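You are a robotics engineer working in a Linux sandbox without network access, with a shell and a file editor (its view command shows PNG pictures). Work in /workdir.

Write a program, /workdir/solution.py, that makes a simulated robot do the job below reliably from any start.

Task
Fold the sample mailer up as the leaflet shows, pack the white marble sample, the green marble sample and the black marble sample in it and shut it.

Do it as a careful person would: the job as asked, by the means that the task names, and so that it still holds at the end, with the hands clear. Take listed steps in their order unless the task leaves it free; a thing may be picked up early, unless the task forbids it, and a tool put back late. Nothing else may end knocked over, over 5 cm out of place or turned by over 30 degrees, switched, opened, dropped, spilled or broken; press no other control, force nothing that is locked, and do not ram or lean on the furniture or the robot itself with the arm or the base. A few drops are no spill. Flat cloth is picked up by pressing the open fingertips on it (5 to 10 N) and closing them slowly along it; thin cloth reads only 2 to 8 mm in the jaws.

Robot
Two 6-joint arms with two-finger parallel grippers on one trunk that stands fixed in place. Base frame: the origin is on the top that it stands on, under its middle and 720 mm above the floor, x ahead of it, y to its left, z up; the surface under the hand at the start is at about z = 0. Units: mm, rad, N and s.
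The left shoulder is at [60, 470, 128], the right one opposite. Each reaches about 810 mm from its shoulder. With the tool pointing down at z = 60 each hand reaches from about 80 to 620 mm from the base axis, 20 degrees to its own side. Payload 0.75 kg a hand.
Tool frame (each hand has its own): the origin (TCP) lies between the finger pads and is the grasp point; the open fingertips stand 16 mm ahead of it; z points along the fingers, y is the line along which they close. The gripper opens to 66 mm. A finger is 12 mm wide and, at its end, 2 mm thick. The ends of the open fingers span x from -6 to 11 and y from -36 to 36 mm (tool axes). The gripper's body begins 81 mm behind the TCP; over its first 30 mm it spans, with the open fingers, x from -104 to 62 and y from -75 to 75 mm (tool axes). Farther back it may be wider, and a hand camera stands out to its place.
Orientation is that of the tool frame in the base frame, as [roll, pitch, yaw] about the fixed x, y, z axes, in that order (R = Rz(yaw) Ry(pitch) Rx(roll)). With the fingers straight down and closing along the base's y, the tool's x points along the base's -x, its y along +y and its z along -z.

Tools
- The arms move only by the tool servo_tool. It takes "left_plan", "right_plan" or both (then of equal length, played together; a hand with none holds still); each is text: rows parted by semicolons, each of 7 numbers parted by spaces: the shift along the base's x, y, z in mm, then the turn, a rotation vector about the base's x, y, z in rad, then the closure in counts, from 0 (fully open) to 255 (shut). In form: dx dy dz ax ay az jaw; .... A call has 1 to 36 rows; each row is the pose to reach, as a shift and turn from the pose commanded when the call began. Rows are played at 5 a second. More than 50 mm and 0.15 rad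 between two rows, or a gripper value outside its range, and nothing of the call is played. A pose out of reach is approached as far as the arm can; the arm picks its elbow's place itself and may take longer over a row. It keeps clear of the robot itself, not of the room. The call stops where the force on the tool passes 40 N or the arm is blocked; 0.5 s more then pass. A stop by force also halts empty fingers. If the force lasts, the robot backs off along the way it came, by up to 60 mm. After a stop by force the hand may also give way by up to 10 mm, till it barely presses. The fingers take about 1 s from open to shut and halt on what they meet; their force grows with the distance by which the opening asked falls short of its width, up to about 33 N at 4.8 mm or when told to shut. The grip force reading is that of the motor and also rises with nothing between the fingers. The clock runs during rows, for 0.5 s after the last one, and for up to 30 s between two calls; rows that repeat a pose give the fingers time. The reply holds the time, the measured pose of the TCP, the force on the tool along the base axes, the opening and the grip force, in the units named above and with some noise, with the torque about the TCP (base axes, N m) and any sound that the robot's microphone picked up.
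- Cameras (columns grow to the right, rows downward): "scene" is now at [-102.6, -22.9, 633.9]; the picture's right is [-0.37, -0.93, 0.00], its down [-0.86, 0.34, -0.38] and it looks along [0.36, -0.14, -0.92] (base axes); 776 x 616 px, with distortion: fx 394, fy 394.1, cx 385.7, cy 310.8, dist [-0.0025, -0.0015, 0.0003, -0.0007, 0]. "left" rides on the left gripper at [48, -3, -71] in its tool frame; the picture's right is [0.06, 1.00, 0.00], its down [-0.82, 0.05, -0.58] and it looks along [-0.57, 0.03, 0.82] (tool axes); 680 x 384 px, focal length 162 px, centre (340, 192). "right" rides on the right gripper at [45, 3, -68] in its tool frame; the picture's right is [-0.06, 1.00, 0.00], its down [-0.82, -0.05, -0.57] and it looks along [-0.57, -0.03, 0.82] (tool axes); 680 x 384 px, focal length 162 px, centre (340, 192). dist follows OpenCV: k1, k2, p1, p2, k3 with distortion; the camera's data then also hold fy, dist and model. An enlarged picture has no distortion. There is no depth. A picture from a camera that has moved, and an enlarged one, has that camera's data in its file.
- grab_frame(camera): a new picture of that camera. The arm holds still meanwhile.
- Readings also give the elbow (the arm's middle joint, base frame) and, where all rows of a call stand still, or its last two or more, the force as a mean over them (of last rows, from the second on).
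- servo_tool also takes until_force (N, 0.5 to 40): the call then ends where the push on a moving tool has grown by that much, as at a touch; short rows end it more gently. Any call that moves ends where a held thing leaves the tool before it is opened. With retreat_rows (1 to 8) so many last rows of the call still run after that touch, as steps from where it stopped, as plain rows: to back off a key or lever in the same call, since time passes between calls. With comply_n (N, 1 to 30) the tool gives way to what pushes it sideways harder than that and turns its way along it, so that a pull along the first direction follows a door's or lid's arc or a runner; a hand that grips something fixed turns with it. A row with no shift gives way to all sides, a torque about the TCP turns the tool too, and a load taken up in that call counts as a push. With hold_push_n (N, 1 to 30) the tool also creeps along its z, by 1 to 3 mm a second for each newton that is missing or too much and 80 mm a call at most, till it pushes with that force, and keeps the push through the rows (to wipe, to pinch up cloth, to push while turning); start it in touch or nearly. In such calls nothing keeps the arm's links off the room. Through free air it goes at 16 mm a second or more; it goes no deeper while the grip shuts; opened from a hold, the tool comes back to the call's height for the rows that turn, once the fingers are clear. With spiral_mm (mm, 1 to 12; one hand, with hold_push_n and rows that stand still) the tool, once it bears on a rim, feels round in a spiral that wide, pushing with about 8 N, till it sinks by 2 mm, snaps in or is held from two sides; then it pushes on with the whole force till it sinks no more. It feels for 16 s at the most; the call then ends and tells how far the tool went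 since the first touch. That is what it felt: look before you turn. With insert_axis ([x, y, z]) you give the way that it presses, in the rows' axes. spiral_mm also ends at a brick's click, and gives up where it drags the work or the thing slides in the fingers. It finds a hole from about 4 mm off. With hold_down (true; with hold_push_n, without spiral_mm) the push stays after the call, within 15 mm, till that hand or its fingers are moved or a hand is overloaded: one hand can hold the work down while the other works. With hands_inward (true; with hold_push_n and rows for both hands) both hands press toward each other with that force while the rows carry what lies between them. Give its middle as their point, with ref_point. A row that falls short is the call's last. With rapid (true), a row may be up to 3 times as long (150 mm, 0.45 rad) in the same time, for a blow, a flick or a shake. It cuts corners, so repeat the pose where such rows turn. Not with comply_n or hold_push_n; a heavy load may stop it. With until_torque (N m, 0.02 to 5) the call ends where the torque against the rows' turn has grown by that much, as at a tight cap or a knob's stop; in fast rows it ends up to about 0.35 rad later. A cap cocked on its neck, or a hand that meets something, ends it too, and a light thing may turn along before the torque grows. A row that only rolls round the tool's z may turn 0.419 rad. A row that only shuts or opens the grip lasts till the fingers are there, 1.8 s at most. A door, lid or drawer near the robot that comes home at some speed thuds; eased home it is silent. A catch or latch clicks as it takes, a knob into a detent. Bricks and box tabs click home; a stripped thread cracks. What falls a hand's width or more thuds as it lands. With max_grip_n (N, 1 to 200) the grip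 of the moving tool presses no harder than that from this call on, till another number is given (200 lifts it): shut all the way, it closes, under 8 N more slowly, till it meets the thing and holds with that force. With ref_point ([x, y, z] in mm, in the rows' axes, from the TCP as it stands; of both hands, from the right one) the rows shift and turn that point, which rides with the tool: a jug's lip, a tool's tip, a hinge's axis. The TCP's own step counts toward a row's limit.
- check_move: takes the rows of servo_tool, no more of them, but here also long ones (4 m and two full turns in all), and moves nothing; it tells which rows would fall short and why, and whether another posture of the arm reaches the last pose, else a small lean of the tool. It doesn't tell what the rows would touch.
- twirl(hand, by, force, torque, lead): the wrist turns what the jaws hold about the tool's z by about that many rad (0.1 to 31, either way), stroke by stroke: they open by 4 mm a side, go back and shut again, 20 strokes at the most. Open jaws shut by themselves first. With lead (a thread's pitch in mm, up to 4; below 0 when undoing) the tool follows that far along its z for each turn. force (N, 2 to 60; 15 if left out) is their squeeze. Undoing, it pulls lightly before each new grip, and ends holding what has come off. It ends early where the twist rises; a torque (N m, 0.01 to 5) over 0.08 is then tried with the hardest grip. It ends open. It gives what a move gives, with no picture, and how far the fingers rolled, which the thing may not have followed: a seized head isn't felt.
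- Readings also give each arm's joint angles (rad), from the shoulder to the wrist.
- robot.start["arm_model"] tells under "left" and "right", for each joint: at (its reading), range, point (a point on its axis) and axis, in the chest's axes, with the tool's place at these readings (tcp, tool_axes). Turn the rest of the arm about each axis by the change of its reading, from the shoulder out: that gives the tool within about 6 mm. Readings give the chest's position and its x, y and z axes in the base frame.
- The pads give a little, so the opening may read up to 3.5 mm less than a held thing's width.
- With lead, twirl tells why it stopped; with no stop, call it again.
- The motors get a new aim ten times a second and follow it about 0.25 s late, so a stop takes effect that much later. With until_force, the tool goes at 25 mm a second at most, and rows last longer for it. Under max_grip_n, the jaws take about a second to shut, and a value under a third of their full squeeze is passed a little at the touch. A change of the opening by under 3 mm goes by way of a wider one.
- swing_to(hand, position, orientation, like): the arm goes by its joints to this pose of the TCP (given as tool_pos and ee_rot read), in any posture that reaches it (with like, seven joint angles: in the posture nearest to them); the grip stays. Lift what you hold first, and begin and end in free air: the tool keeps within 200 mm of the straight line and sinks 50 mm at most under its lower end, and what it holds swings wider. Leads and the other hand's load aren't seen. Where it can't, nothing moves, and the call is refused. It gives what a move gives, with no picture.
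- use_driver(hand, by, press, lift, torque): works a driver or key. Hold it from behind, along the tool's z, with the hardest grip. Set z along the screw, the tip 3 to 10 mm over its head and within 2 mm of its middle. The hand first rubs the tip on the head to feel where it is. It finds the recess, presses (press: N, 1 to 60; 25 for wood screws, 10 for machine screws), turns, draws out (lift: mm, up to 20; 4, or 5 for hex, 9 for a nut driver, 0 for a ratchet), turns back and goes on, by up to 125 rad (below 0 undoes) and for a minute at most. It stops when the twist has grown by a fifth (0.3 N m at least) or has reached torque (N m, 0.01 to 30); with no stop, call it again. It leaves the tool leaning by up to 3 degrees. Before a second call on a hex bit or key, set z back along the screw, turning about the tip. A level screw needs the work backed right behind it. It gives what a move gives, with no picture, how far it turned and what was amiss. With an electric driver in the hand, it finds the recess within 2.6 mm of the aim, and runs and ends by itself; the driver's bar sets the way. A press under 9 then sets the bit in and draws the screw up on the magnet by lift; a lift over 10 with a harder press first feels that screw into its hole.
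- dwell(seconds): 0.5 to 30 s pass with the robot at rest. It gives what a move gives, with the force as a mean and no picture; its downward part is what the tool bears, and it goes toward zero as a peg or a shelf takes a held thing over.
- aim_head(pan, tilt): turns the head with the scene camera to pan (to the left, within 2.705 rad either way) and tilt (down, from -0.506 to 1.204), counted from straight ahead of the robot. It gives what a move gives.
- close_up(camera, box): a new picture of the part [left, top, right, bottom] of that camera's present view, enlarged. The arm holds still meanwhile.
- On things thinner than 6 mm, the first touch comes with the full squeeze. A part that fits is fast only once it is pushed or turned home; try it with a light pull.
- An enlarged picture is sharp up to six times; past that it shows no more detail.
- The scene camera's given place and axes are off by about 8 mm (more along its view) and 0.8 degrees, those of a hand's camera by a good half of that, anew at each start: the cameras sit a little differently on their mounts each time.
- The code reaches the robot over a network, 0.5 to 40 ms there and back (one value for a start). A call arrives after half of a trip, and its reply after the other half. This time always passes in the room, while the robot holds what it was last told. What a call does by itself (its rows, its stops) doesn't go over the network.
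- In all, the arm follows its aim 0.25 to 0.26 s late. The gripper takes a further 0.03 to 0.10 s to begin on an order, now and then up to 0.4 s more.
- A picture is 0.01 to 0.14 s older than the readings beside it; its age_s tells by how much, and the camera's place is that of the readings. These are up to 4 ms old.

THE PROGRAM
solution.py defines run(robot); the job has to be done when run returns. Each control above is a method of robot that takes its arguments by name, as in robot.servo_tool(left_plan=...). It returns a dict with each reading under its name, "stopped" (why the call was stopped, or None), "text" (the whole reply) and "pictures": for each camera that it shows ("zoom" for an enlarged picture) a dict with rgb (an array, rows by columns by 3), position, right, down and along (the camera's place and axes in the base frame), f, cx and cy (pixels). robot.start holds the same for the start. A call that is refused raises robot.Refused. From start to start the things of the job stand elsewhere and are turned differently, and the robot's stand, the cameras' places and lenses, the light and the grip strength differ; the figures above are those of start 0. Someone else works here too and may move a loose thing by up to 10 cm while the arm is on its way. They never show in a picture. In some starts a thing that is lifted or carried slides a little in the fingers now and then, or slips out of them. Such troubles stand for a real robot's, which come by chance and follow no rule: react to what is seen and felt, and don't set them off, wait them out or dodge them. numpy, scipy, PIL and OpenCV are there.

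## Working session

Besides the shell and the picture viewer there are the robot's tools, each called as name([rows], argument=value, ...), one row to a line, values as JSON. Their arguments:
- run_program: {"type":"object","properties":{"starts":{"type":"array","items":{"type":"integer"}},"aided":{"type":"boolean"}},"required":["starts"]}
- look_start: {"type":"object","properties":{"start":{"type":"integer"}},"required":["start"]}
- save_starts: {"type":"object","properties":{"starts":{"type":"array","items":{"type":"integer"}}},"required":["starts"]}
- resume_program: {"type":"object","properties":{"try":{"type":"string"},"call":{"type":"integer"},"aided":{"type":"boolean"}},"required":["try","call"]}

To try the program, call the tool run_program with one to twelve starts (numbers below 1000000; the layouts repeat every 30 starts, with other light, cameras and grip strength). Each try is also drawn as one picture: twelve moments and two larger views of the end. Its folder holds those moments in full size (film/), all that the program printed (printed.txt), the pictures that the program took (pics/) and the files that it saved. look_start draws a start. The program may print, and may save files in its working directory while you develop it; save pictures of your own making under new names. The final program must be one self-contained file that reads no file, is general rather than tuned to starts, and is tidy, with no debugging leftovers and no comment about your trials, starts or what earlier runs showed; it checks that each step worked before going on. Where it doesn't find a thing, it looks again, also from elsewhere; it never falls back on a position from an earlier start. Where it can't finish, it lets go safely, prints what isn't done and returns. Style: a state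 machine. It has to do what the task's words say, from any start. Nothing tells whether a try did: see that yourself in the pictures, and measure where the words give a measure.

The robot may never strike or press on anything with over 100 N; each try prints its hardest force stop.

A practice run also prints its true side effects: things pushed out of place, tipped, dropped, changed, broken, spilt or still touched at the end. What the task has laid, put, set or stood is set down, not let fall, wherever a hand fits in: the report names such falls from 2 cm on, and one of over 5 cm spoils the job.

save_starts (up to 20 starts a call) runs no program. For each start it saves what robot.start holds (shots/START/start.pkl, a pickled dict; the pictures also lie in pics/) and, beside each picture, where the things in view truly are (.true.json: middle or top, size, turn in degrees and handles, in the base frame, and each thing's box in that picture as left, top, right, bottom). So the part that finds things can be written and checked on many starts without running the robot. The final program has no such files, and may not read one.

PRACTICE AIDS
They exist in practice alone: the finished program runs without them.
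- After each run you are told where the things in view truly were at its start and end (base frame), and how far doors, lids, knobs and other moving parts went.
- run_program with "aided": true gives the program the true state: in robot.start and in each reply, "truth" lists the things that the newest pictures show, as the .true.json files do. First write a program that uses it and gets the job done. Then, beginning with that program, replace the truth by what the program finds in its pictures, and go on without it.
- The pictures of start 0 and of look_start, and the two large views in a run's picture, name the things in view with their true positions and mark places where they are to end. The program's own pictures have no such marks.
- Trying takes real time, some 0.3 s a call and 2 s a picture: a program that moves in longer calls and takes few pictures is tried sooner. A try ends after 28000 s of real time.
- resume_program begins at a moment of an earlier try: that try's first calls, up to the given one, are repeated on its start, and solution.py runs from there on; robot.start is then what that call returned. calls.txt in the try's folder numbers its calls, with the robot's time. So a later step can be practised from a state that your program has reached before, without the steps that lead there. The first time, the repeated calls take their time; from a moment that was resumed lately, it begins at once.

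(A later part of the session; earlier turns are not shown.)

```bash
cd /workdir; ls; ls tries 2>/dev/null | tail -15; cat dev/L; cat dev/T; wc -l src/*
```

```text
__pycache__
dev
mk
pics
runs
shots
solution.py
src
start0
view
#!/bin/bash
# usage: L run_start [from] [to] [width]
d=$(ls -d /workdir/runs/$1* | tail -1); echo $d; awk -v a=${2:-0} -v b=${3:-9999} '{n=substr($1,2)+0; if(n>=a&&n<=b)print}' $d/log.txt | grep -v "FAILED.*a hand was stopped" | sed 's/  */ /g; s/\.0\([ ,)]\)/\1/g; s/(the readings are.*//; s/the force on the tool passed its limit/force/; s/np.float64//g; s/ \(black\|white\|green\) 0\.[56][0-9] ([^)]*)//g' | cut -c1-${4:-170}
#!/bin/bash
# usage: T run from to
d=$(ls -d /workdir/runs/$1* | head -1); awk -v a=$2 -v b=$3 '{n=substr($1,2)+0; if(n>=a&&n<=b)print}' $d/trace.txt | sed 's/  */ /g; s/\[ /[/g; s/ \]/]/g; s/\. / /g; s/\.\]/]/g' | cut -c1-${4:-200}
  415 src/a_base.py
  114 src/b_shape.py
  137 src/c_cameras.py
  219 src/d_seeing.py
  114 src/e_room.py
  145 src/f_moves.py
  660 src/g_job.py
 1804 total
```

```bash
cd /workdir; cat src/g_job.py
```

```text
# ---------------------------------------------------------------- the job

COLOURS = ('white', 'green', 'black')
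PLACES_IN_MAILER = (-27, 27, 0)
EARS = [hand + end for hand in HANDS for end in (' front ear', ' back ear')]
WINGS = [hand + ' wing' for hand in HANDS]
SWINGS = {'front': (0, 88), 'back': (0, 96), 'lid': (-20, 96), 'tuck': (-8, 100), 'ear': (-24, 96), 'wing': (0, 108),
          'outer': (0, 92), 'top': (0, 92), 'inner': (0, 100)}
SIGHTS = [((40, 110, 90), 0, -90, -90), ((30, 20, 70), 5, -10, -90), ((-20, 30, 70), 40, 0, -90),
          ((85, 60, 70), 35, 30, -150), ((35, 30, 90), 30, -90, -90), ((10, 20, 70), 35, -130, -30),
          ((70, 20, 70), 40, -180, -90), ((110, 10, 90), 10, -150, 0), ((50, 130, 60), 40, -30, -90)]


def all_but(samples, colour):
    return [frame for name, frame in samples.items() if name != colour]


class Job:
    """The state machine. Each state looks whether its step is done; if not, it works at it and is entered again."""

    def __init__(self, robot):
        self.body = Body(robot)
        self.arms, self.eyes = self.body.arms, Eyes(self.body)
        self.mailer = self.room = self.spots = self.wall_place = self.side_place = self.carried = None
        self.calibrated, self.bent, self.clicked = set(), set(), set()
        self.packed, self.packing, self.filled = [], None, 0.
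        self.states = [(self.survey, 3, 'finding the mailer and the samples'),
                       (self.clear_table, 18, 'making room for the mailer'),
                       (self.fetch_blank, 9, 'sliding the blank between the arms'),
                       (self.calibrate_arms, 4, 'calibrating the arms'),
                       (self.front_wall, 6, 'raising the front wall'),
                       (self.back_wall, 7, 'raising the back wall'),
                       (self.turn_mailer, 5, 'turning the mailer square'),
                       (self.ears, 6, 'folding the ears in'),
                       (self.side_walls, 7, 'rolling and locking the side walls'),
                       (self.pack, 12, 'packing the samples'),
                       (self.tuck_flap, 3, 'bending the tuck flap'),
                       (self.lid, 5, 'shutting the lid')]

    def run(self):
        for index, (state, tries, _) in enumerate(self.states):
            trouble = 'it did not take'
            for _ in range(tries + 1):
                try:
                    if state():
                        break
                except Failed as failure:
                    trouble = failure
                    self.let_go()
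            else:
                self.let_go()
                print('Not done: %s (%s).' % ('; '.join(step[2] for step in self.states[index:]), trouble))
                return
        print('The mailer is folded, packed and shut.')

    # ------------------------------------------------------------ helpers

    def move(self, **manner):
        self.body.move(self.mailer.frame, **manner)

    def travel(self, height, **poses):
        self.body.travel(self.mailer.frame, height, **poses)

    def here(self, hand):
        return self.mailer.frame.local(self.arms[hand].goal.at)

    def go_home(self, *hands, height=120):
        self.body.travel(height=height, exact=False, **{hand: HOME[hand] for hand in hands or HANDS})

    def let_go(self):
        """Put back what is carried, open the fingers and take the hands away."""
        for hand, arm in self.arms.items():
            steps = [lambda: self.body.move(linger=2, squeeze=200, **{hand: Pose(arm.at, gap=min(OPEN, arm.gap + 18))}),
                     lambda: self.body.draw_back(hand, 60),
                     lambda: self.body.move(**{hand: Pose((*arm.at[:2], max(arm.at[2], 130)))}),
                     lambda: self.go_home(hand, height=160), lambda: self.body.swing(hand, HOME[hand])]
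            if self.carried and self.carried[0] == hand:
                steps.insert(0, lambda: self.set_down(*self.carried, 95))
            for step in steps if norm(arm.at - HOME[hand].at) > 30 else []:
                try:
                    step()
                except Failed:
                    continue
        self.carried = None

    def look(self, *creases):
        """Find the mailer and the angles of the named creases, and return all its angles."""
        creases = {name: SWINGS[name.split()[-1]] for name in creases}
        mailer = self.mailer
        for pan in (0, *Eyes.PANS):
            around = mailer.frame.world(block(-150, 290, -235, 235))
            mailer, bare = fit_mailer(self.eyes.close_chart(np.vstack([around, *mailer.solids()]), 1.25, pan),
                                      mailer, creases, 4)
            if bare < 1500:
                self.mailer = mailer
                return mailer.angles
            mailer = search_mailer(self.eyes.overview(pan), self.mailer, range(-180, 180, 6))
        raise Failed('the mailer is not to be seen')

    def look_by_hand(self, hand, creases):
        """Measure creases that do not show from above with a hand's camera, from where that hand is."""
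        around = self.mailer.frame.world(block(-260, 260, -520, 160) * (1, SIDE[hand], 1))
        self.mailer.angles = fit_mailer(self.eyes.hand_chart(hand, around, 2), self.mailer, creases)[0].angles

    def expect(self, angles):
        self.mailer.angles.update(angles)

    def check_pinch(self, hand, what):
        if not 1 < self.arms[hand].gap < 6:
            raise Failed('the %s hand has no hold on the %s' % (hand, what))

    def hold_down(self, hand, u, v, axes, force, height=70):
        """Press the mailer to the table with the shut fingertips."""
        self.travel(height, **{hand: Pose((u, v, CARD + 12), axes, SHUT)})
        self.move(step=5, **{hand: Pose((u, v, CARD + 3))})
        self.body.touch_down(hand)
        self.body.press(hand, force)

    def release(self, hand):
        """Leave a hold made by hold_down."""
        self.body.lift(6, hand)
        self.body.draw_back(hand, 30)

    def slide(self, goal, grips, axes):
        """Slide the mailer to the goal under shut fingertips."""
        start = self.mailer.frame
        self.travel(70, **{hand: Pose(grip + 18 * UP, axes(hand, start), SHUT) for hand, grip in grips.items()})
        self.body.touch_down(*grips)
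        steps = 1 + int(max(norm(goal.world(grip) - start.world(grip)) for grip in grips.values()) / 35)
        for frame in between(start, goal, steps)[1:]:
            self.mailer.frame = frame
            self.body.rub(9, **{hand: Pose(frame.world(grip), frame.axes @ axes(hand, frame))
                                for hand, grip in grips.items()})
        self.body.lift(20, *grips)

    # ------------------------------------------------------------ samples

    def look_closely(self, hand, colour, frame, within):
        """Where the hand's camera finds the sample that should lie at the frame."""
        for fit, found, seen in find_samples(self.eyes.hand_chart(hand, frame.world(block(-85, 85, -85, 85)), 1.5), 5):
            seen = Frame(seen.x, seen.y, frame.yaw + wrap(seen.yaw - frame.yaw, 180))
            if fit > (.62 if found == colour else .8) and seen.near(frame, within, 20):
                return seen
        raise Failed('the %s sample is not where it was seen' % colour)

    def pick(self, hand, colour, frame, grip, others):
        """Take up a sample, looking at it twice on the way down."""
        body, arm = self.body, self.arms[hand]
        body.travel(frame, 70, exact=False, **{hand: short_of(Pose(grip.at, grip.axes, opening_for(frame, others)), 58)})
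        seen = self.look_closely(hand, colour, frame, 50)
        if hand not in self.calibrated and not seen.near(frame, 12):
            self.go_home(hand)
            if self.eyes.samples([colour])[colour].near(frame, 5):
                arm.adopt(frame.origin - seen.origin)
            raise Failed('the cameras do not agree on the %s sample' % colour)
        body.move(seen, step=12, **{hand: above(grip, 26)})
        frame = self.look_closely(hand, colour, seen, 12)
        body.move(frame, **{hand: above(grip, 22)})
        body.settle(hand, within=2)
        body.move(frame, step=6, **{hand: above(grip, 2)})
        body.touch_down(hand)
        body.lift(4, hand)
        body.move(linger=5, **{hand: Pose(gap=SHUT)})
        if not 29 < arm.gap < 38:
            raise Failed('the fingers missed the %s sample' % colour)
        self.carried = hand, frame, grip

    def check_hold(self, hand):
        if self.arms[hand].gap < 25:
            self.carried = None
            raise Failed('the sample slipped out of the fingers')

    def set_down(self, hand, frame, grip, height, gap=50):
        """Carry the sample over the height to the frame, set it down by touch and open the fingers."""
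        self.check_hold(hand)
        self.body.travel(frame, height, exact=False, **{hand: above(grip, height - grip.at[2])})
        self.check_hold(hand)
        self.body.move(frame, step=14, **{hand: above(grip, 12)})
        self.body.settle(hand)
        self.check_hold(hand)
        self.body.touch_down(hand)
        self.body.move(linger=3, **{hand: [Pose(self.arms[hand].at), Pose(gap=gap)]})
        self.carried = None
        self.body.move(step=14, **{hand: Pose(self.arms[hand].goal.at + 24 * UP)})

    def parked(self, frame):
        return any(frame.near(spot, 22) and abs(wrap(frame.yaw - spot.yaw, 180)) < 25 for spot in self.spots)

    def strain(self, hand, frame, grip):
        pose = grip.after(HOME[hand], frame)
        return max(self.room.strain(self.arms[hand], each) for each in (pose, short_of(pose, 58)))

    def park(self, colour, samples):
        """Move a sample to a free parking spot or, if the left hand cannot do that, into the left hand's reach."""
        others = all_but(samples, colour)
        spot = max(self.spots, key=lambda each: min([45] + [norm(each.origin - other.origin) for other in others]))
        choices = []
        for hand in HANDS:
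            for frame in (samples[colour], samples[colour].moved((0, 0, 180))):
                for pitch in (7, -7, 20, -20, 32, -32):
                    to_spot = hand == 'left' and self.strain(hand, spot, sample_grip(pitch)) < 10
                    choices += [(self.strain(hand, frame, sample_grip(pitch, bank)) + .3 * abs(pitch - 3)
                                 + .8 * abs(bank) + 14 * (not to_spot), hand, frame, pitch, bank, to_spot)
                                for bank in (0, 9, -9)]
        _, hand, frame, pitch, bank, to_spot = min(choices, key=lambda choice: choice[0])
        self.pick(hand, colour, frame, sample_grip(pitch, bank), others)
        grip, middle = sample_grip(pitch), self.room.middle(others)
        if to_spot:
            self.body.travel(Frame(190, 170, spot.yaw), 42, exact=False, **{hand: above(grip, 37)})
        else:
            spot = min((middle.moved((0, 0, frame.yaw + yaw)) for yaw in range(-60, 61, 20)),
                       key=lambda each: self.strain(hand, each, grip) + .1 * abs(each.yaw - frame.yaw))
        self.set_down(hand, spot, grip, 42)
        self.go_home(hand)

    # ------------------------------------------------------------ states

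    def survey(self):
        for hand in HANDS:
            self.body.swing(hand, HOME[hand])
        chart = self.eyes.overview()
        self.mailer = search_mailer(chart, Mailer(Frame()), range(-180, 180, 6))
        self.look()
        samples = [frame.world(SAMPLE) for frame in self.eyes.samples(COLOURS).values()]
        self.room = Room(chart, self.mailer.solids() + samples, self.arms)
        self.spots = self.room.parking()
        self.wall_place = self.room.place_for(ROOM_FOR_WALLS, Frame(200, 0, 38),
                                              (range(-16, 17, 8), range(-48, 9, 8), (-4, 0, 4)))
        self.side_place = self.room.place_for(ROOM_FOR_SIDES, Frame(215, 0, 0),
                                              (range(-20, 21, 5), range(-30, 21, 10), [0]))
        return True

    def clear_table(self):
        samples = self.eyes.samples(COLOURS)
        waiting = [colour for colour in COLOURS if not self.parked(samples[colour])]
        if waiting:
            self.park(max(waiting, key=lambda colour: (opening_for(samples[colour], all_but(samples, colour)),
                                                       samples[colour].y)), samples)
        return not waiting

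    def fetch_blank(self):
        self.look()
        if self.mailer.frame.near(self.wall_place, 10, 4):
            return True
        goal = self.room.way_for_blank(self.arms, self.mailer.frame, self.wall_place)
        grips = grips_for(self.arms, self.mailer.frame, goal)
        if not grips:
            raise Failed('the blank is out of reach')
        self.slide(goal, grips, lambda hand, frame: frame.axes.T @ DOWN)
        self.go_home(*grips, height=60)

    def calibrate_arms(self):
        """Show each hand's camera the flat blank from several poses, and learn the arm's errors from that."""
        self.look()
        blank = self.mailer.frame = self.eyes.level(self.mailer.frame)
        for hand in [hand for hand in HANDS if hand not in self.calibrated]:
            arm, sightings, miss = self.arms[hand], [], np.inf
            for at, lean, roll, toward in SIGHTS:
                pose = Pose(beside(hand, *at), from_side(hand, lean, roll, toward), OPEN)
                self.body.move(step=45, turn_step=7, linger=1,
                               **{hand: self.body.route(hand, Frame(blank.x, blank.y), pose, 0)})
                picture = self.body.picture(hand)
                view, agree = place_camera(hand_view(arm, picture), blank)
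                if agree > 70:
                    sightings.append(sighting(arm, View(picture), view))
                    miss = calibrate(arm, sightings)
                    arm.goal = Pose(arm.at, arm.axes, OPEN)
            self.go_home(hand, height=90)
            if len(sightings) < 6 or miss > 1.5:
                raise Failed('the %s camera\'s views of the blank do not agree' % hand)
            self.calibrated.add(hand)
        return True

    def front_wall(self):
        """Pry the front wall up, then bend it well past upright so that it springs back to about upright."""
        angle = self.look('front')['front']
        if angle > 55 and 'front' in self.bent:
            return True
        self.hold_down('left', 0 if angle < 22 else 20, -50, leaning(35, 205), 15)
        wall = Crease(-WALL_U, -55, 0)
        if angle < 22:
            lever = Lever(self.body, self.mailer.frame, 'right', wall, leaning(56, 0))
            lever.pry_up(-FRONT_U - WALL_U, 10, 44, 78)
            lever.follow([(44, 60), (44, 40), (75, 35)], step=12)
            self.expect({'front': 44})
        else:
            lever = Lever(self.body, self.mailer.frame, 'right', wall, leaning(40, 0), SHUT, 0)
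            self.travel(70, right=lever.pose(80, 12))
            lever.follow([(46, 12)] + [(44, a) for a in sweep(12, 150, 14)] + [(44, 159, 0, 2)], step=12)
< truncated lines 292-377 >
...         if name in flat:
                start = ear_pose(hand, end, first)
                start.at[0] += 17 * end
                self.travel(70, **{hand: Pose(start.at + beside(hand, 0, 35, 0), start.axes, SHUT)})
                self.move(step=12, **{hand: start})
                self.move(step=10, **{hand: [ear_pose(hand, end, a, 1) for a in np.linspace(first, last, 14)]})
                self.body.wait(5)
                self.move(step=12, **{hand: [ear_pose(hand, end, a) for a in sweep(last, 60, 5)]
                                      + [Pose(ear_pose(hand, end, 60).at + beside(hand, 0, 45, 30))]})
                self.expect({name: 78})
                if end < 0:
                    self.move(**{hand: Pose(beside(hand, 0, 160, 190), from_side(hand, 48, 145))})
                    self.look_by_hand(hand, {name: SWINGS['ear']})
        self.move(**{holder: [Pose(self.here(holder) + beside(holder, 0, v, z))
                              for v, z in ((0, 0), (0, 15), (25, 45), (55, 75), (190, 80))]})
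        self.go_home()

    def side_walls(self):
        """Raise a side wall, roll it over the ears and press its tabs into their slots."""
        panels = [hand + part for hand in HANDS if hand not in self.clicked for part in (' outer', ' top', ' inner')]
        angles = self.look('back', *panels, *(hand + ' outer' for hand in self.clicked))
        self.clicked = {hand for hand in self.clicked if angles[hand + ' outer'] > 75}
        if len(self.clicked) == 2:
            return True
        hand = 'left' if 'right' in self.clicked else 'right'
        holder, flat = OTHER[hand], angles[hand + ' outer'] < 25
        curled = not flat and angles[hand + ' top'] + angles[hand + ' inner'] > 70
        if self.recentre(holder):
            return False
        if flat or self.clicked:
            self.grip_front_wall(holder)
        if flat:
            self.raise_side(hand)
        if self.clicked:
            self.roll_side(hand, curled)
            self.lock_side(hand)
        elif not flat:
            self.grip_tuck_flap(holder, angles['back'])
            self.roll_side(hand, curled)
            self.free_tuck_flap(holder)
            self.grip_front_wall(holder)
            self.lock_side(hand)
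        self.free_front_wall(holder)
        self.go_home()

    def recentre(self, hand):
        """If the mailer has strayed from its place, draw it back by its front wall. Returns whether it had."""
        if self.mailer.frame.near(self.side_place, 25, 8):
            return False
        self.grip_front_wall(hand)
        self.mailer.frame = self.side_place
        self.move(step=10, turn_step=2, linger=1, **{hand: front_wall_pose(hand)})
        self.free_front_wall(hand)
        self.go_home(hand)
        return True

    def grip_front_wall(self, hand):
        around = front_wall_pose(hand, -5, 40)
        self.travel(90, **{hand: short_of(around, 50)})
        self.move(step=12, **{hand: around})
        self.move(step=3, linger=3, **{hand: [front_wall_pose(hand, 0, 12), Pose(gap=SHUT)]})
        self.check_pinch(hand, 'front wall')

    def free_front_wall(self, hand):
        self.move(step=2, linger=1, **{hand: [front_wall_pose(hand)]
                                       + [front_wall_pose(hand, 1.5, gap) for gap in (0, 6, 10, 15, 22, 36)]})
        self.body.draw_back(hand, 55)

    def grip_tuck_flap(self, hand, angle):
        """Take the top of the leaning back wall and lid and pull them upright, again if the mailer slides along."""
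        wall = Crease(WALL_U, SIDE[hand] * 48, 180)

        def pose(a, gap, force=0, aside=0):
            return Pose(wall.point(TUCK_U - WALL_U + 22, a) + beside(hand, 0, aside, 0),
                        rot_y(90 - a) @ from_side(hand, 30, 90), gap, -force * wall.along(a))

        self.travel(150, **{hand: pose(angle, 60, aside=110)})
        self.move(step=15, **{hand: pose(angle, 60)})
        self.move(linger=3, **{hand: [pose(angle, gap) for gap in (45, 30, 20, 10, 0)]})
        self.check_pinch(hand, 'tuck flap')
        self.move(**{hand: pose(angle, SHUT, 6)})
        self.expect({'back': 86})
        for _ in range(4):
            before = self.mailer.frame
            self.move(step=5, linger=1, **{hand: pose(90, SHUT, 8)})
            self.look('back', OTHER[hand] + ' outer')
            if self.mailer.frame.near(before, 5):
                break

    def free_tuck_flap(self, hand):
        self.move(linger=1, **{hand: [Pose(gap=gap) for gap in (0, 6, 10, 15, 22, 36, 50)]})
        self.move(**{hand: [Pose(self.here(hand) + beside(hand, u, 110, z)) for u, z in ((0, 0), (-80, -60))]})

    def raise_side(self, hand):
        """Tip the mailer a little by its front wall, slip a finger under the side flap and raise that."""
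        holder, length = OTHER[hand], EDGE_V - WALL_V
        lever = Lever(self.body, self.mailer.frame, hand, Crease(-30, SIDE[hand] * WALL_V, -90 * SIDE[hand]),
                      from_side(hand, 56, 0), brace=0)
        level = Pose(self.here(holder), from_side(holder, 16, 90))
        pivot, tilt = beside(holder, 0, WALL_V, 0), rot_x(6 * SIDE[hand])
        self.travel(60, **{hand: lever.pose(length + 14, 4)})
        self.move(turn_step=2, linger=1, **{holder: Pose(pivot + tilt @ (level.at - pivot), tilt @ level.axes)})
        lever.follow([(length - 18, 4)], step=8)
        self.move(turn_step=3, **{holder: level})
        self.body.press(holder, 12)
        lever.follow([(np.interp(a, (4, 32), (length - 18, 64)), a, 0, 1) for a in sweep(4, 88, 12)], step=8)
        self.body.wait(3)
        lever.follow([(64, a) for a in (70, 55, 40, 30)] + [(length + 20, 28)], step=14)
        self.expect({hand + ' outer': 44})

    def roll_side(self, hand, curled):
        """Push the raised side upright and roll its inner half over the ears. It may be curled from a former try."""
        crease = Crease(0, WALL_V, -90)
        if curled:
            way = [straddle(hand, *crease.point(radius, a, -3)[1:] + OPEN * vec(-cos(lean), sin(lean)), lean, OPEN)
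                   for a, radius, lean in ((20, 80, 48), (35, 46, 48), (50, 42, 48), (65, 42, 44), (78, 42, 38), (88, 42, 28))]
            self.travel(90, **{hand: way[0]})
            self.move(step=8, **{hand: way})
        else:
            self.travel(70, **{hand: straddle(hand, 235, 70, 20, SHUT)})
            self.move(step=14, **{hand: [straddle(hand, *crease.point(radius, a, -3)[1:], 22, gap) for a, radius, gap in (
                (15, 140, 0), (18, 120, 0), (35, 115, 0), (50, 110, 20), (65, 106, 45), (80, 106, 66), (90, 106, 66))]})
        self.move(step=8, **{hand: [rolling_pose(hand, a) for a in range(100 if curled else 10, 131, 10)]})

    def lock_side(self, hand):
        """Pinch the rolled wall together and stroke its inner half down until its tabs click home."""
        def pinch(z, gap, force=0):
            return Pose(beside(hand, -15, 85, z), from_side(hand, 0, 180), gap, -force * UP)

        self.move(step=8, **{hand: [rolling_pose(hand, a) for a in sweep(130, 160, 8)]})
        self.body.heard = ''
        for _ in range(6):
            self.move(step=2, linger=5, squeeze=18, **{hand: pinch(20, SHUT)})
            self.move(linger=1, **{hand: pinch(20, 16)})
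            self.move(linger=4, squeeze=7, **{hand: pinch(20, SHUT)})
            self.move(step=2, linger=1, **{hand: [pinch(19, SHUT, 6), pinch(16, SHUT, 10)]})
            self.move(linger=3, **{hand: pinch(18, 20)})
            if 'click' in self.body.heard:
                self.clicked.add(hand)
                break
        self.move(linger=1, squeeze=200, **{hand: pinch(18, 32)})
        self.move(**{hand: pinch(80, 32)})
        self.expect({hand + ' outer': 90, hand + ' top': 82, hand + ' inner': 98, 'front': 88,
                     hand + ' front ear': 90, hand + ' back ear': 90})

    def pack(self):
        """Lay two samples in, push them apart, and lay the third between them."""
        self.look('back')
        filled = self.eyes.grey_area(self.mailer.frame.world(block(-48, 48, -76, 76) + 19 * UP))
        if self.packing and filled > self.filled + 900:
            self.packed.append(self.packing)
        self.packing, self.filled = None, filled
        waiting = [colour for colour in COLOURS if colour not in self.packed]
        if not waiting:
            return True
        if self.recentre('right'):
            return False
        samples = self.eyes.samples(waiting)
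        colour = max(waiting, key=lambda each: (opening_for(samples[each], all_but(samples, each)), samples[each].x))
        if not self.parked(samples[colour]):
            return self.park(colour, samples)
        frame, grip = samples[colour], sample_grip()
        frame = Frame(frame.x, frame.y, 90 + wrap(frame.yaw - 90, 180))
        self.pick('left', colour, frame, grip, all_but(samples, colour))
        self.packing = colour
        self.travel(42, exact=False, left=Pose((-10, 160, 42), grip.axes))
        place = Frame(*self.mailer.frame.world((3, PLACES_IN_MAILER[len(self.packed)], 0))[:2], self.mailer.frame.yaw)
        self.set_down('left', place, above(grip, CARD), 82, 41)
        if len(self.packed) == 1:
            self.move(linger=3, left=Pose((1, 0, 30), gap=SHUT))
            self.move(step=8, linger=2, left=[Pose((2, 0, 9))] + [Pose(gap=gap) for gap in (15, 25, 35, 43, 50)])
            self.move(linger=1, left=Pose(gap=42))
        self.move(left=Pose(self.here('left') * (0, 1, 0) + (-8, 0, 90)))
        self.go_home('left')

    def grip_wing(self, hand, angle, lid_at):
        self.travel(170, **{hand: short_of(wing_pose(hand, angle, 44, lid_at), 50)})
        self.move(step=12, **{hand: wing_pose(hand, angle, 44, lid_at)})
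        self.move(step=1, linger=3, **{hand: wing_pose(hand, angle, SHUT)})
        self.check_pinch(hand, 'wing')

    def free_wing(self, hand, angle):
        self.move(linger=3, **{hand: wing_pose(hand, angle, 24)})
        self.body.draw_back(hand, 60)

    def lid_at(self):
        """How far back the open lid stands at the height of its wings."""
        return WALL_U + 58 * cos(self.mailer.angles['back']) + 62 * cos(self.mailer.angles['back'] + self.mailer.angles['lid'])

    def tuck_flap(self):
        """Break the tuck flap's crease while the other hand holds the lid by a wing."""
        angles = self.look('lid', 'tuck', *WINGS)
        if angles['tuck'] > 33:
            return True
        if self.recentre('right'):
            return False
        crease = Crease(LID_AT, 55, 180, RIM_Z + LID_LENGTH)

        def pose(a, gap, aside=0):
            return Pose(crease.point(26, 90 + a) + (0, aside, 0), rot_y(-a) @ from_side('left', 80, 90), gap)

        wing, tuck = max(angles['right wing'], 0), max(angles['tuck'] - 5, 0)
        self.grip_wing('right', wing, self.lid_at())
        self.travel(190, left=pose(tuck, 50, 85))
        self.move(step=15, left=pose(tuck, 50))
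        self.move(linger=4, left=Pose(gap=SHUT))
        self.check_pinch('left', 'tuck flap')
        self.move(step=6, left=[pose(a, SHUT) for a in sweep(tuck, 105, 10)])
        self.move(left=[pose(a, SHUT) for a in sweep(105, 60, 3)])
        self.move(linger=3, left=Pose(gap=24))
        self.move(left=pose(60, 24, 95))
        self.expect({'tuck': 47})
        self.free_wing('right', wing)
        self.go_home(height=170)

    def lid(self):
        """Fold the wings in, bring the lid down with its tuck flap inside the front wall, and press it home."""
        angles = self.look('lid', 'tuck', *WINGS)
        if angles['lid'] > 35:
            angles = self.look_from_side()
        if angles['back'] + angles['lid'] > 174:
            return True
        if angles['lid'] > 35:
            self.close_lid(angles['back'] + angles['lid'] - 90)
            return False
        if self.recentre('right'):
            return False
        pinched = max(angles[wing] for wing in WINGS) < 70
        if pinched:
            self.grip_wing('right', angles['right wing'], self.lid_at())
            self.grip_wing('left', angles['left wing'], LID_AT)
            self.move(**{hand: [wing_pose(hand, a, SHUT) for a in sweep(angles[hand + ' wing'], 55, 4)] for hand in HANDS})
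            for hand in HANDS:
                self.move(**{hand: [wing_pose(hand, a, SHUT) for a in (*sweep(55, 104, 4), *sweep(104, 55, 4))]})
        for hand in ('right', 'left'):
            if pinched:
                self.free_wing(hand, 55)
            self.fold_wing_flat(hand, LID_AT if pinched or hand == 'left' else self.lid_at())
        self.free_lid('right')
        self.close_lid(0)

    def fold_wing_flat(self, hand, lid_at):
        """Slide the open fingers over the lid's edge, so that they fold its wing nearly flat against it."""
        self.travel(135, **{hand: fork_pose(hand, lid_at - 9, 135, 40)})
        self.move(step=8, **{hand: fork_pose(hand, lid_at - 9, 48, 40)})
        self.move(step=1, linger=2, **{hand: fork_pose(hand, 52, 48, 17)})
        self.expect({hand + ' wing': 94})

    def free_lid(self, hand):
        self.move(step=1, linger=2, **{hand: fork_pose(hand, 48, 48, 44)})
        self.move(step=10, **{hand: fork_pose(hand, 48, 135, 44)})

    def close_lid(self, lid):
        """Catch the lid and its tuck flap between the right hand's fingers and steer the flap into the mailer."""
        def follow(*stages):
            self.move(step=6, right=[closing_pose('right', *stage) for stage in stages])

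        self.travel(215 if lid < 35 else 160, right=above(closing_pose('right', lid, 42, 32, 16), 12))
        follow((lid, 42, 32, 16), (lid, 65, 34, 8), (lid, 85, 36, 4), (lid, 100, 38, 2))
        if lid < 35:
            self.free_lid('left')
            self.go_home('left', height=135)
        follow(*((a, np.interp(a, (36, 56, 63, 73), (104, 110, 111, 108)), np.interp(a, (63, 73), (38, 32)))
                 for a in sweep(lid, 73, int(73 - lid) // 7 + 2)))
        last, axes = self.arms['right'].goal, from_side('right', 20, -90)
        on_lid = self.here('right') + last.gap / 2 * vec(cos(closing_lean(73)), 0, sin(closing_lean(73)))
        self.move(step=5, right=[Pose(on_lid - (OPEN / 2, 0, 3), axes, OPEN), Pose((-53, -8, 68), push=-3 * UP),
                                 Pose((-53, -8, 62), push=-5 * UP)])
        self.body.wait(8)
        self.move(step=4, right=Pose((-53, -8, 85)))
        self.move(right=Pose((-53, -60, 150)))
        self.expect({'lid': 180 - self.mailer.angles['back'], 'tuck': 88})
        self.go_home('right', height=150)

    def look_from_side(self):
        """Measure a lowered lid with the left hand's camera; from above, shut and ajar look alike."""
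        self.travel(170, left=Pose((0, 170, 170), from_side('left', 60, 90), OPEN))
        self.look_by_hand('left', {'lid': (32, 100), 'tuck': (40, 100)})
        self.go_home('left', height=170)
        return self.mailer.angles


def run(robot):
    Job(robot).run()
```

```bash
cd /workdir; sed -n 288,382p src/g_job.py
```

```text
        else:
            lever = Lever(self.body, self.mailer.frame, 'right', wall, leaning(40, 0), SHUT, 0)
            self.travel(70, right=lever.pose(80, 12))
            lever.follow([(46, 12)] + [(44, a) for a in sweep(12, 150, 14)] + [(44, 159, 0, 2)], step=12)
            self.body.wait(5)
            lever.follow([(44, a) for a in sweep(159, 45, 8)] + [(80, 35)], step=12)
            self.bent.add('front')
            self.expect({'front': 88})
        self.release('left')
        self.go_home()

    def back_wall(self):
        """Lift the back wall by the tuck flap, then bend it well past upright from behind."""
        angle = self.look('back')['back']
        if angle > 68:
            return True
        if not self.mailer.frame.near(self.wall_place, 40, 12):
            return self.slide_by_sides(self.wall_place)
        if angle < 35:
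            self.lift_back_wall()
        else:
            self.bend_back_wall()
        self.go_home()

    def lift_back_wall(self):
        wall, tuck = Crease(WALL_U, 30, 180), Crease(TUCK_U, 30, 180)
        self.hold_down('right', 160, 5, leaning(30, 60, 180), 16, 90)
        lever = Lever(self.body, self.mailer.frame, 'left', tuck, leaning(56, 180))
        lever.pry_up(TUCK[0][0] - TUCK_U, 11, 28, 30)
        lever.gap = SHUT
        lever.follow([(28, 30)], step=8, linger=3)
        self.check_pinch('left', 'tuck flap')
        radius = norm((self.mailer.frame.local(self.arms['left'].at) - lever.offset - tuck.at)[::2]) + 3

        def lifting(a):
            bend = np.clip(a, 34, 102)
            return Pose(wall.point(TUCK_U - WALL_U, a) + radius * tuck.along(max(bend, a)) + lever.offset,
                        leaning(90 - bend, 180), SHUT, wall.facing(a))

        self.release('right')
        self.hold_down('right', -12, -138, leaning(38, 90, 180), 20, 90)
        self.move(step=12, left=[lifting(a) for a in sweep(0, 110, 8)])
        self.body.wait(2)
        self.move(step=12, left=[lifting(a) for a in sweep(110, 60, 6)])
        self.move(linger=2, left=Pose(gap=40))
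        self.body.draw_back('left', 45)
        self.move(left=Pose((230, 170, 190)))
        self.expect({'back': 52})
        self.release('right')

    def bend_back_wall(self):
        wall = Crease(WALL_U, 0, 180)

        def pushing(a, force=0):
            return Pose(wall.point(46, a, -2), leaning(np.interp(a, (70, 125), (66, 30)), 180), SHUT,
                        force * wall.facing(a))

        self.hold_down('right', -12, -138, leaning(38, 90, 180), 20, 90)
        self.travel(170, left=Pose((260, 0, 150), leaning(50, 180), SHUT))
        self.move(left=[Pose((225, 0, 45), leaning(66, 180)), Pose((110, 0, 45))])
        self.move(step=10, linger=1, left=[pushing(a) for a in range(55, 131, 15)] + [pushing(140, 3), pushing(148, 8)])
        self.body.wait(5)
        self.move(step=10, left=[pushing(a) for a in range(140, 64, -15)] + [Pose((150, 0, 50))])
        self.expect({'back': 82})
        self.release('right')
        self.move(left=[Pose((190, 30, 70)), Pose((170, 200, 100), leaning(30, 180))])

    def slide_by_sides(self, goal):
        """Slide the mailer by its two side flaps."""
        self.slide(goal, {hand: beside(hand, -15, 182, 0) for hand in HANDS}, lambda hand, frame: from_side(hand, 10, 0))
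        self.go_home()

    def turn_mailer(self):
        self.look('back', *EARS)
        if self.mailer.frame.near(self.side_place, 8, 3):
            return True
        self.slide_by_sides(self.side_place)

    def ears(self):
        """Bend the ears of one side far in, while the other hand holds the base down."""
        angles = self.look('back', *EARS)
        flat = [name for name in EARS if angles[name] < 60]
        if not flat:
            return True
        hand = flat[0].split()[0]
        holder, axes = OTHER[hand], from_side(OTHER[hand], 16, 180)
        self.travel(85, **{holder: Pose(beside(holder, -13, 190, 85), axes, SHUT)})
        self.hold_down(holder, -13, SIDE[holder] * 25, axes, 14, 85)
        for name, end, first, last in ((hand + ' front ear', -1, -30, 142), (hand + ' back ear', 1, -20, 140)):
            if name in flat:
                start = ear_pose(hand, end, first)
                start.at[0] += 17 * end
                self.travel(70, **{hand: Pose(start.at + beside(hand, 0, 35, 0), start.axes, SHUT)})
                self.move(step=12, **{hand: start})
                self.move(step=10, **{hand: [ear_pose(hand, end, a, 1) for a in np.linspace(first, last, 14)]})
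```

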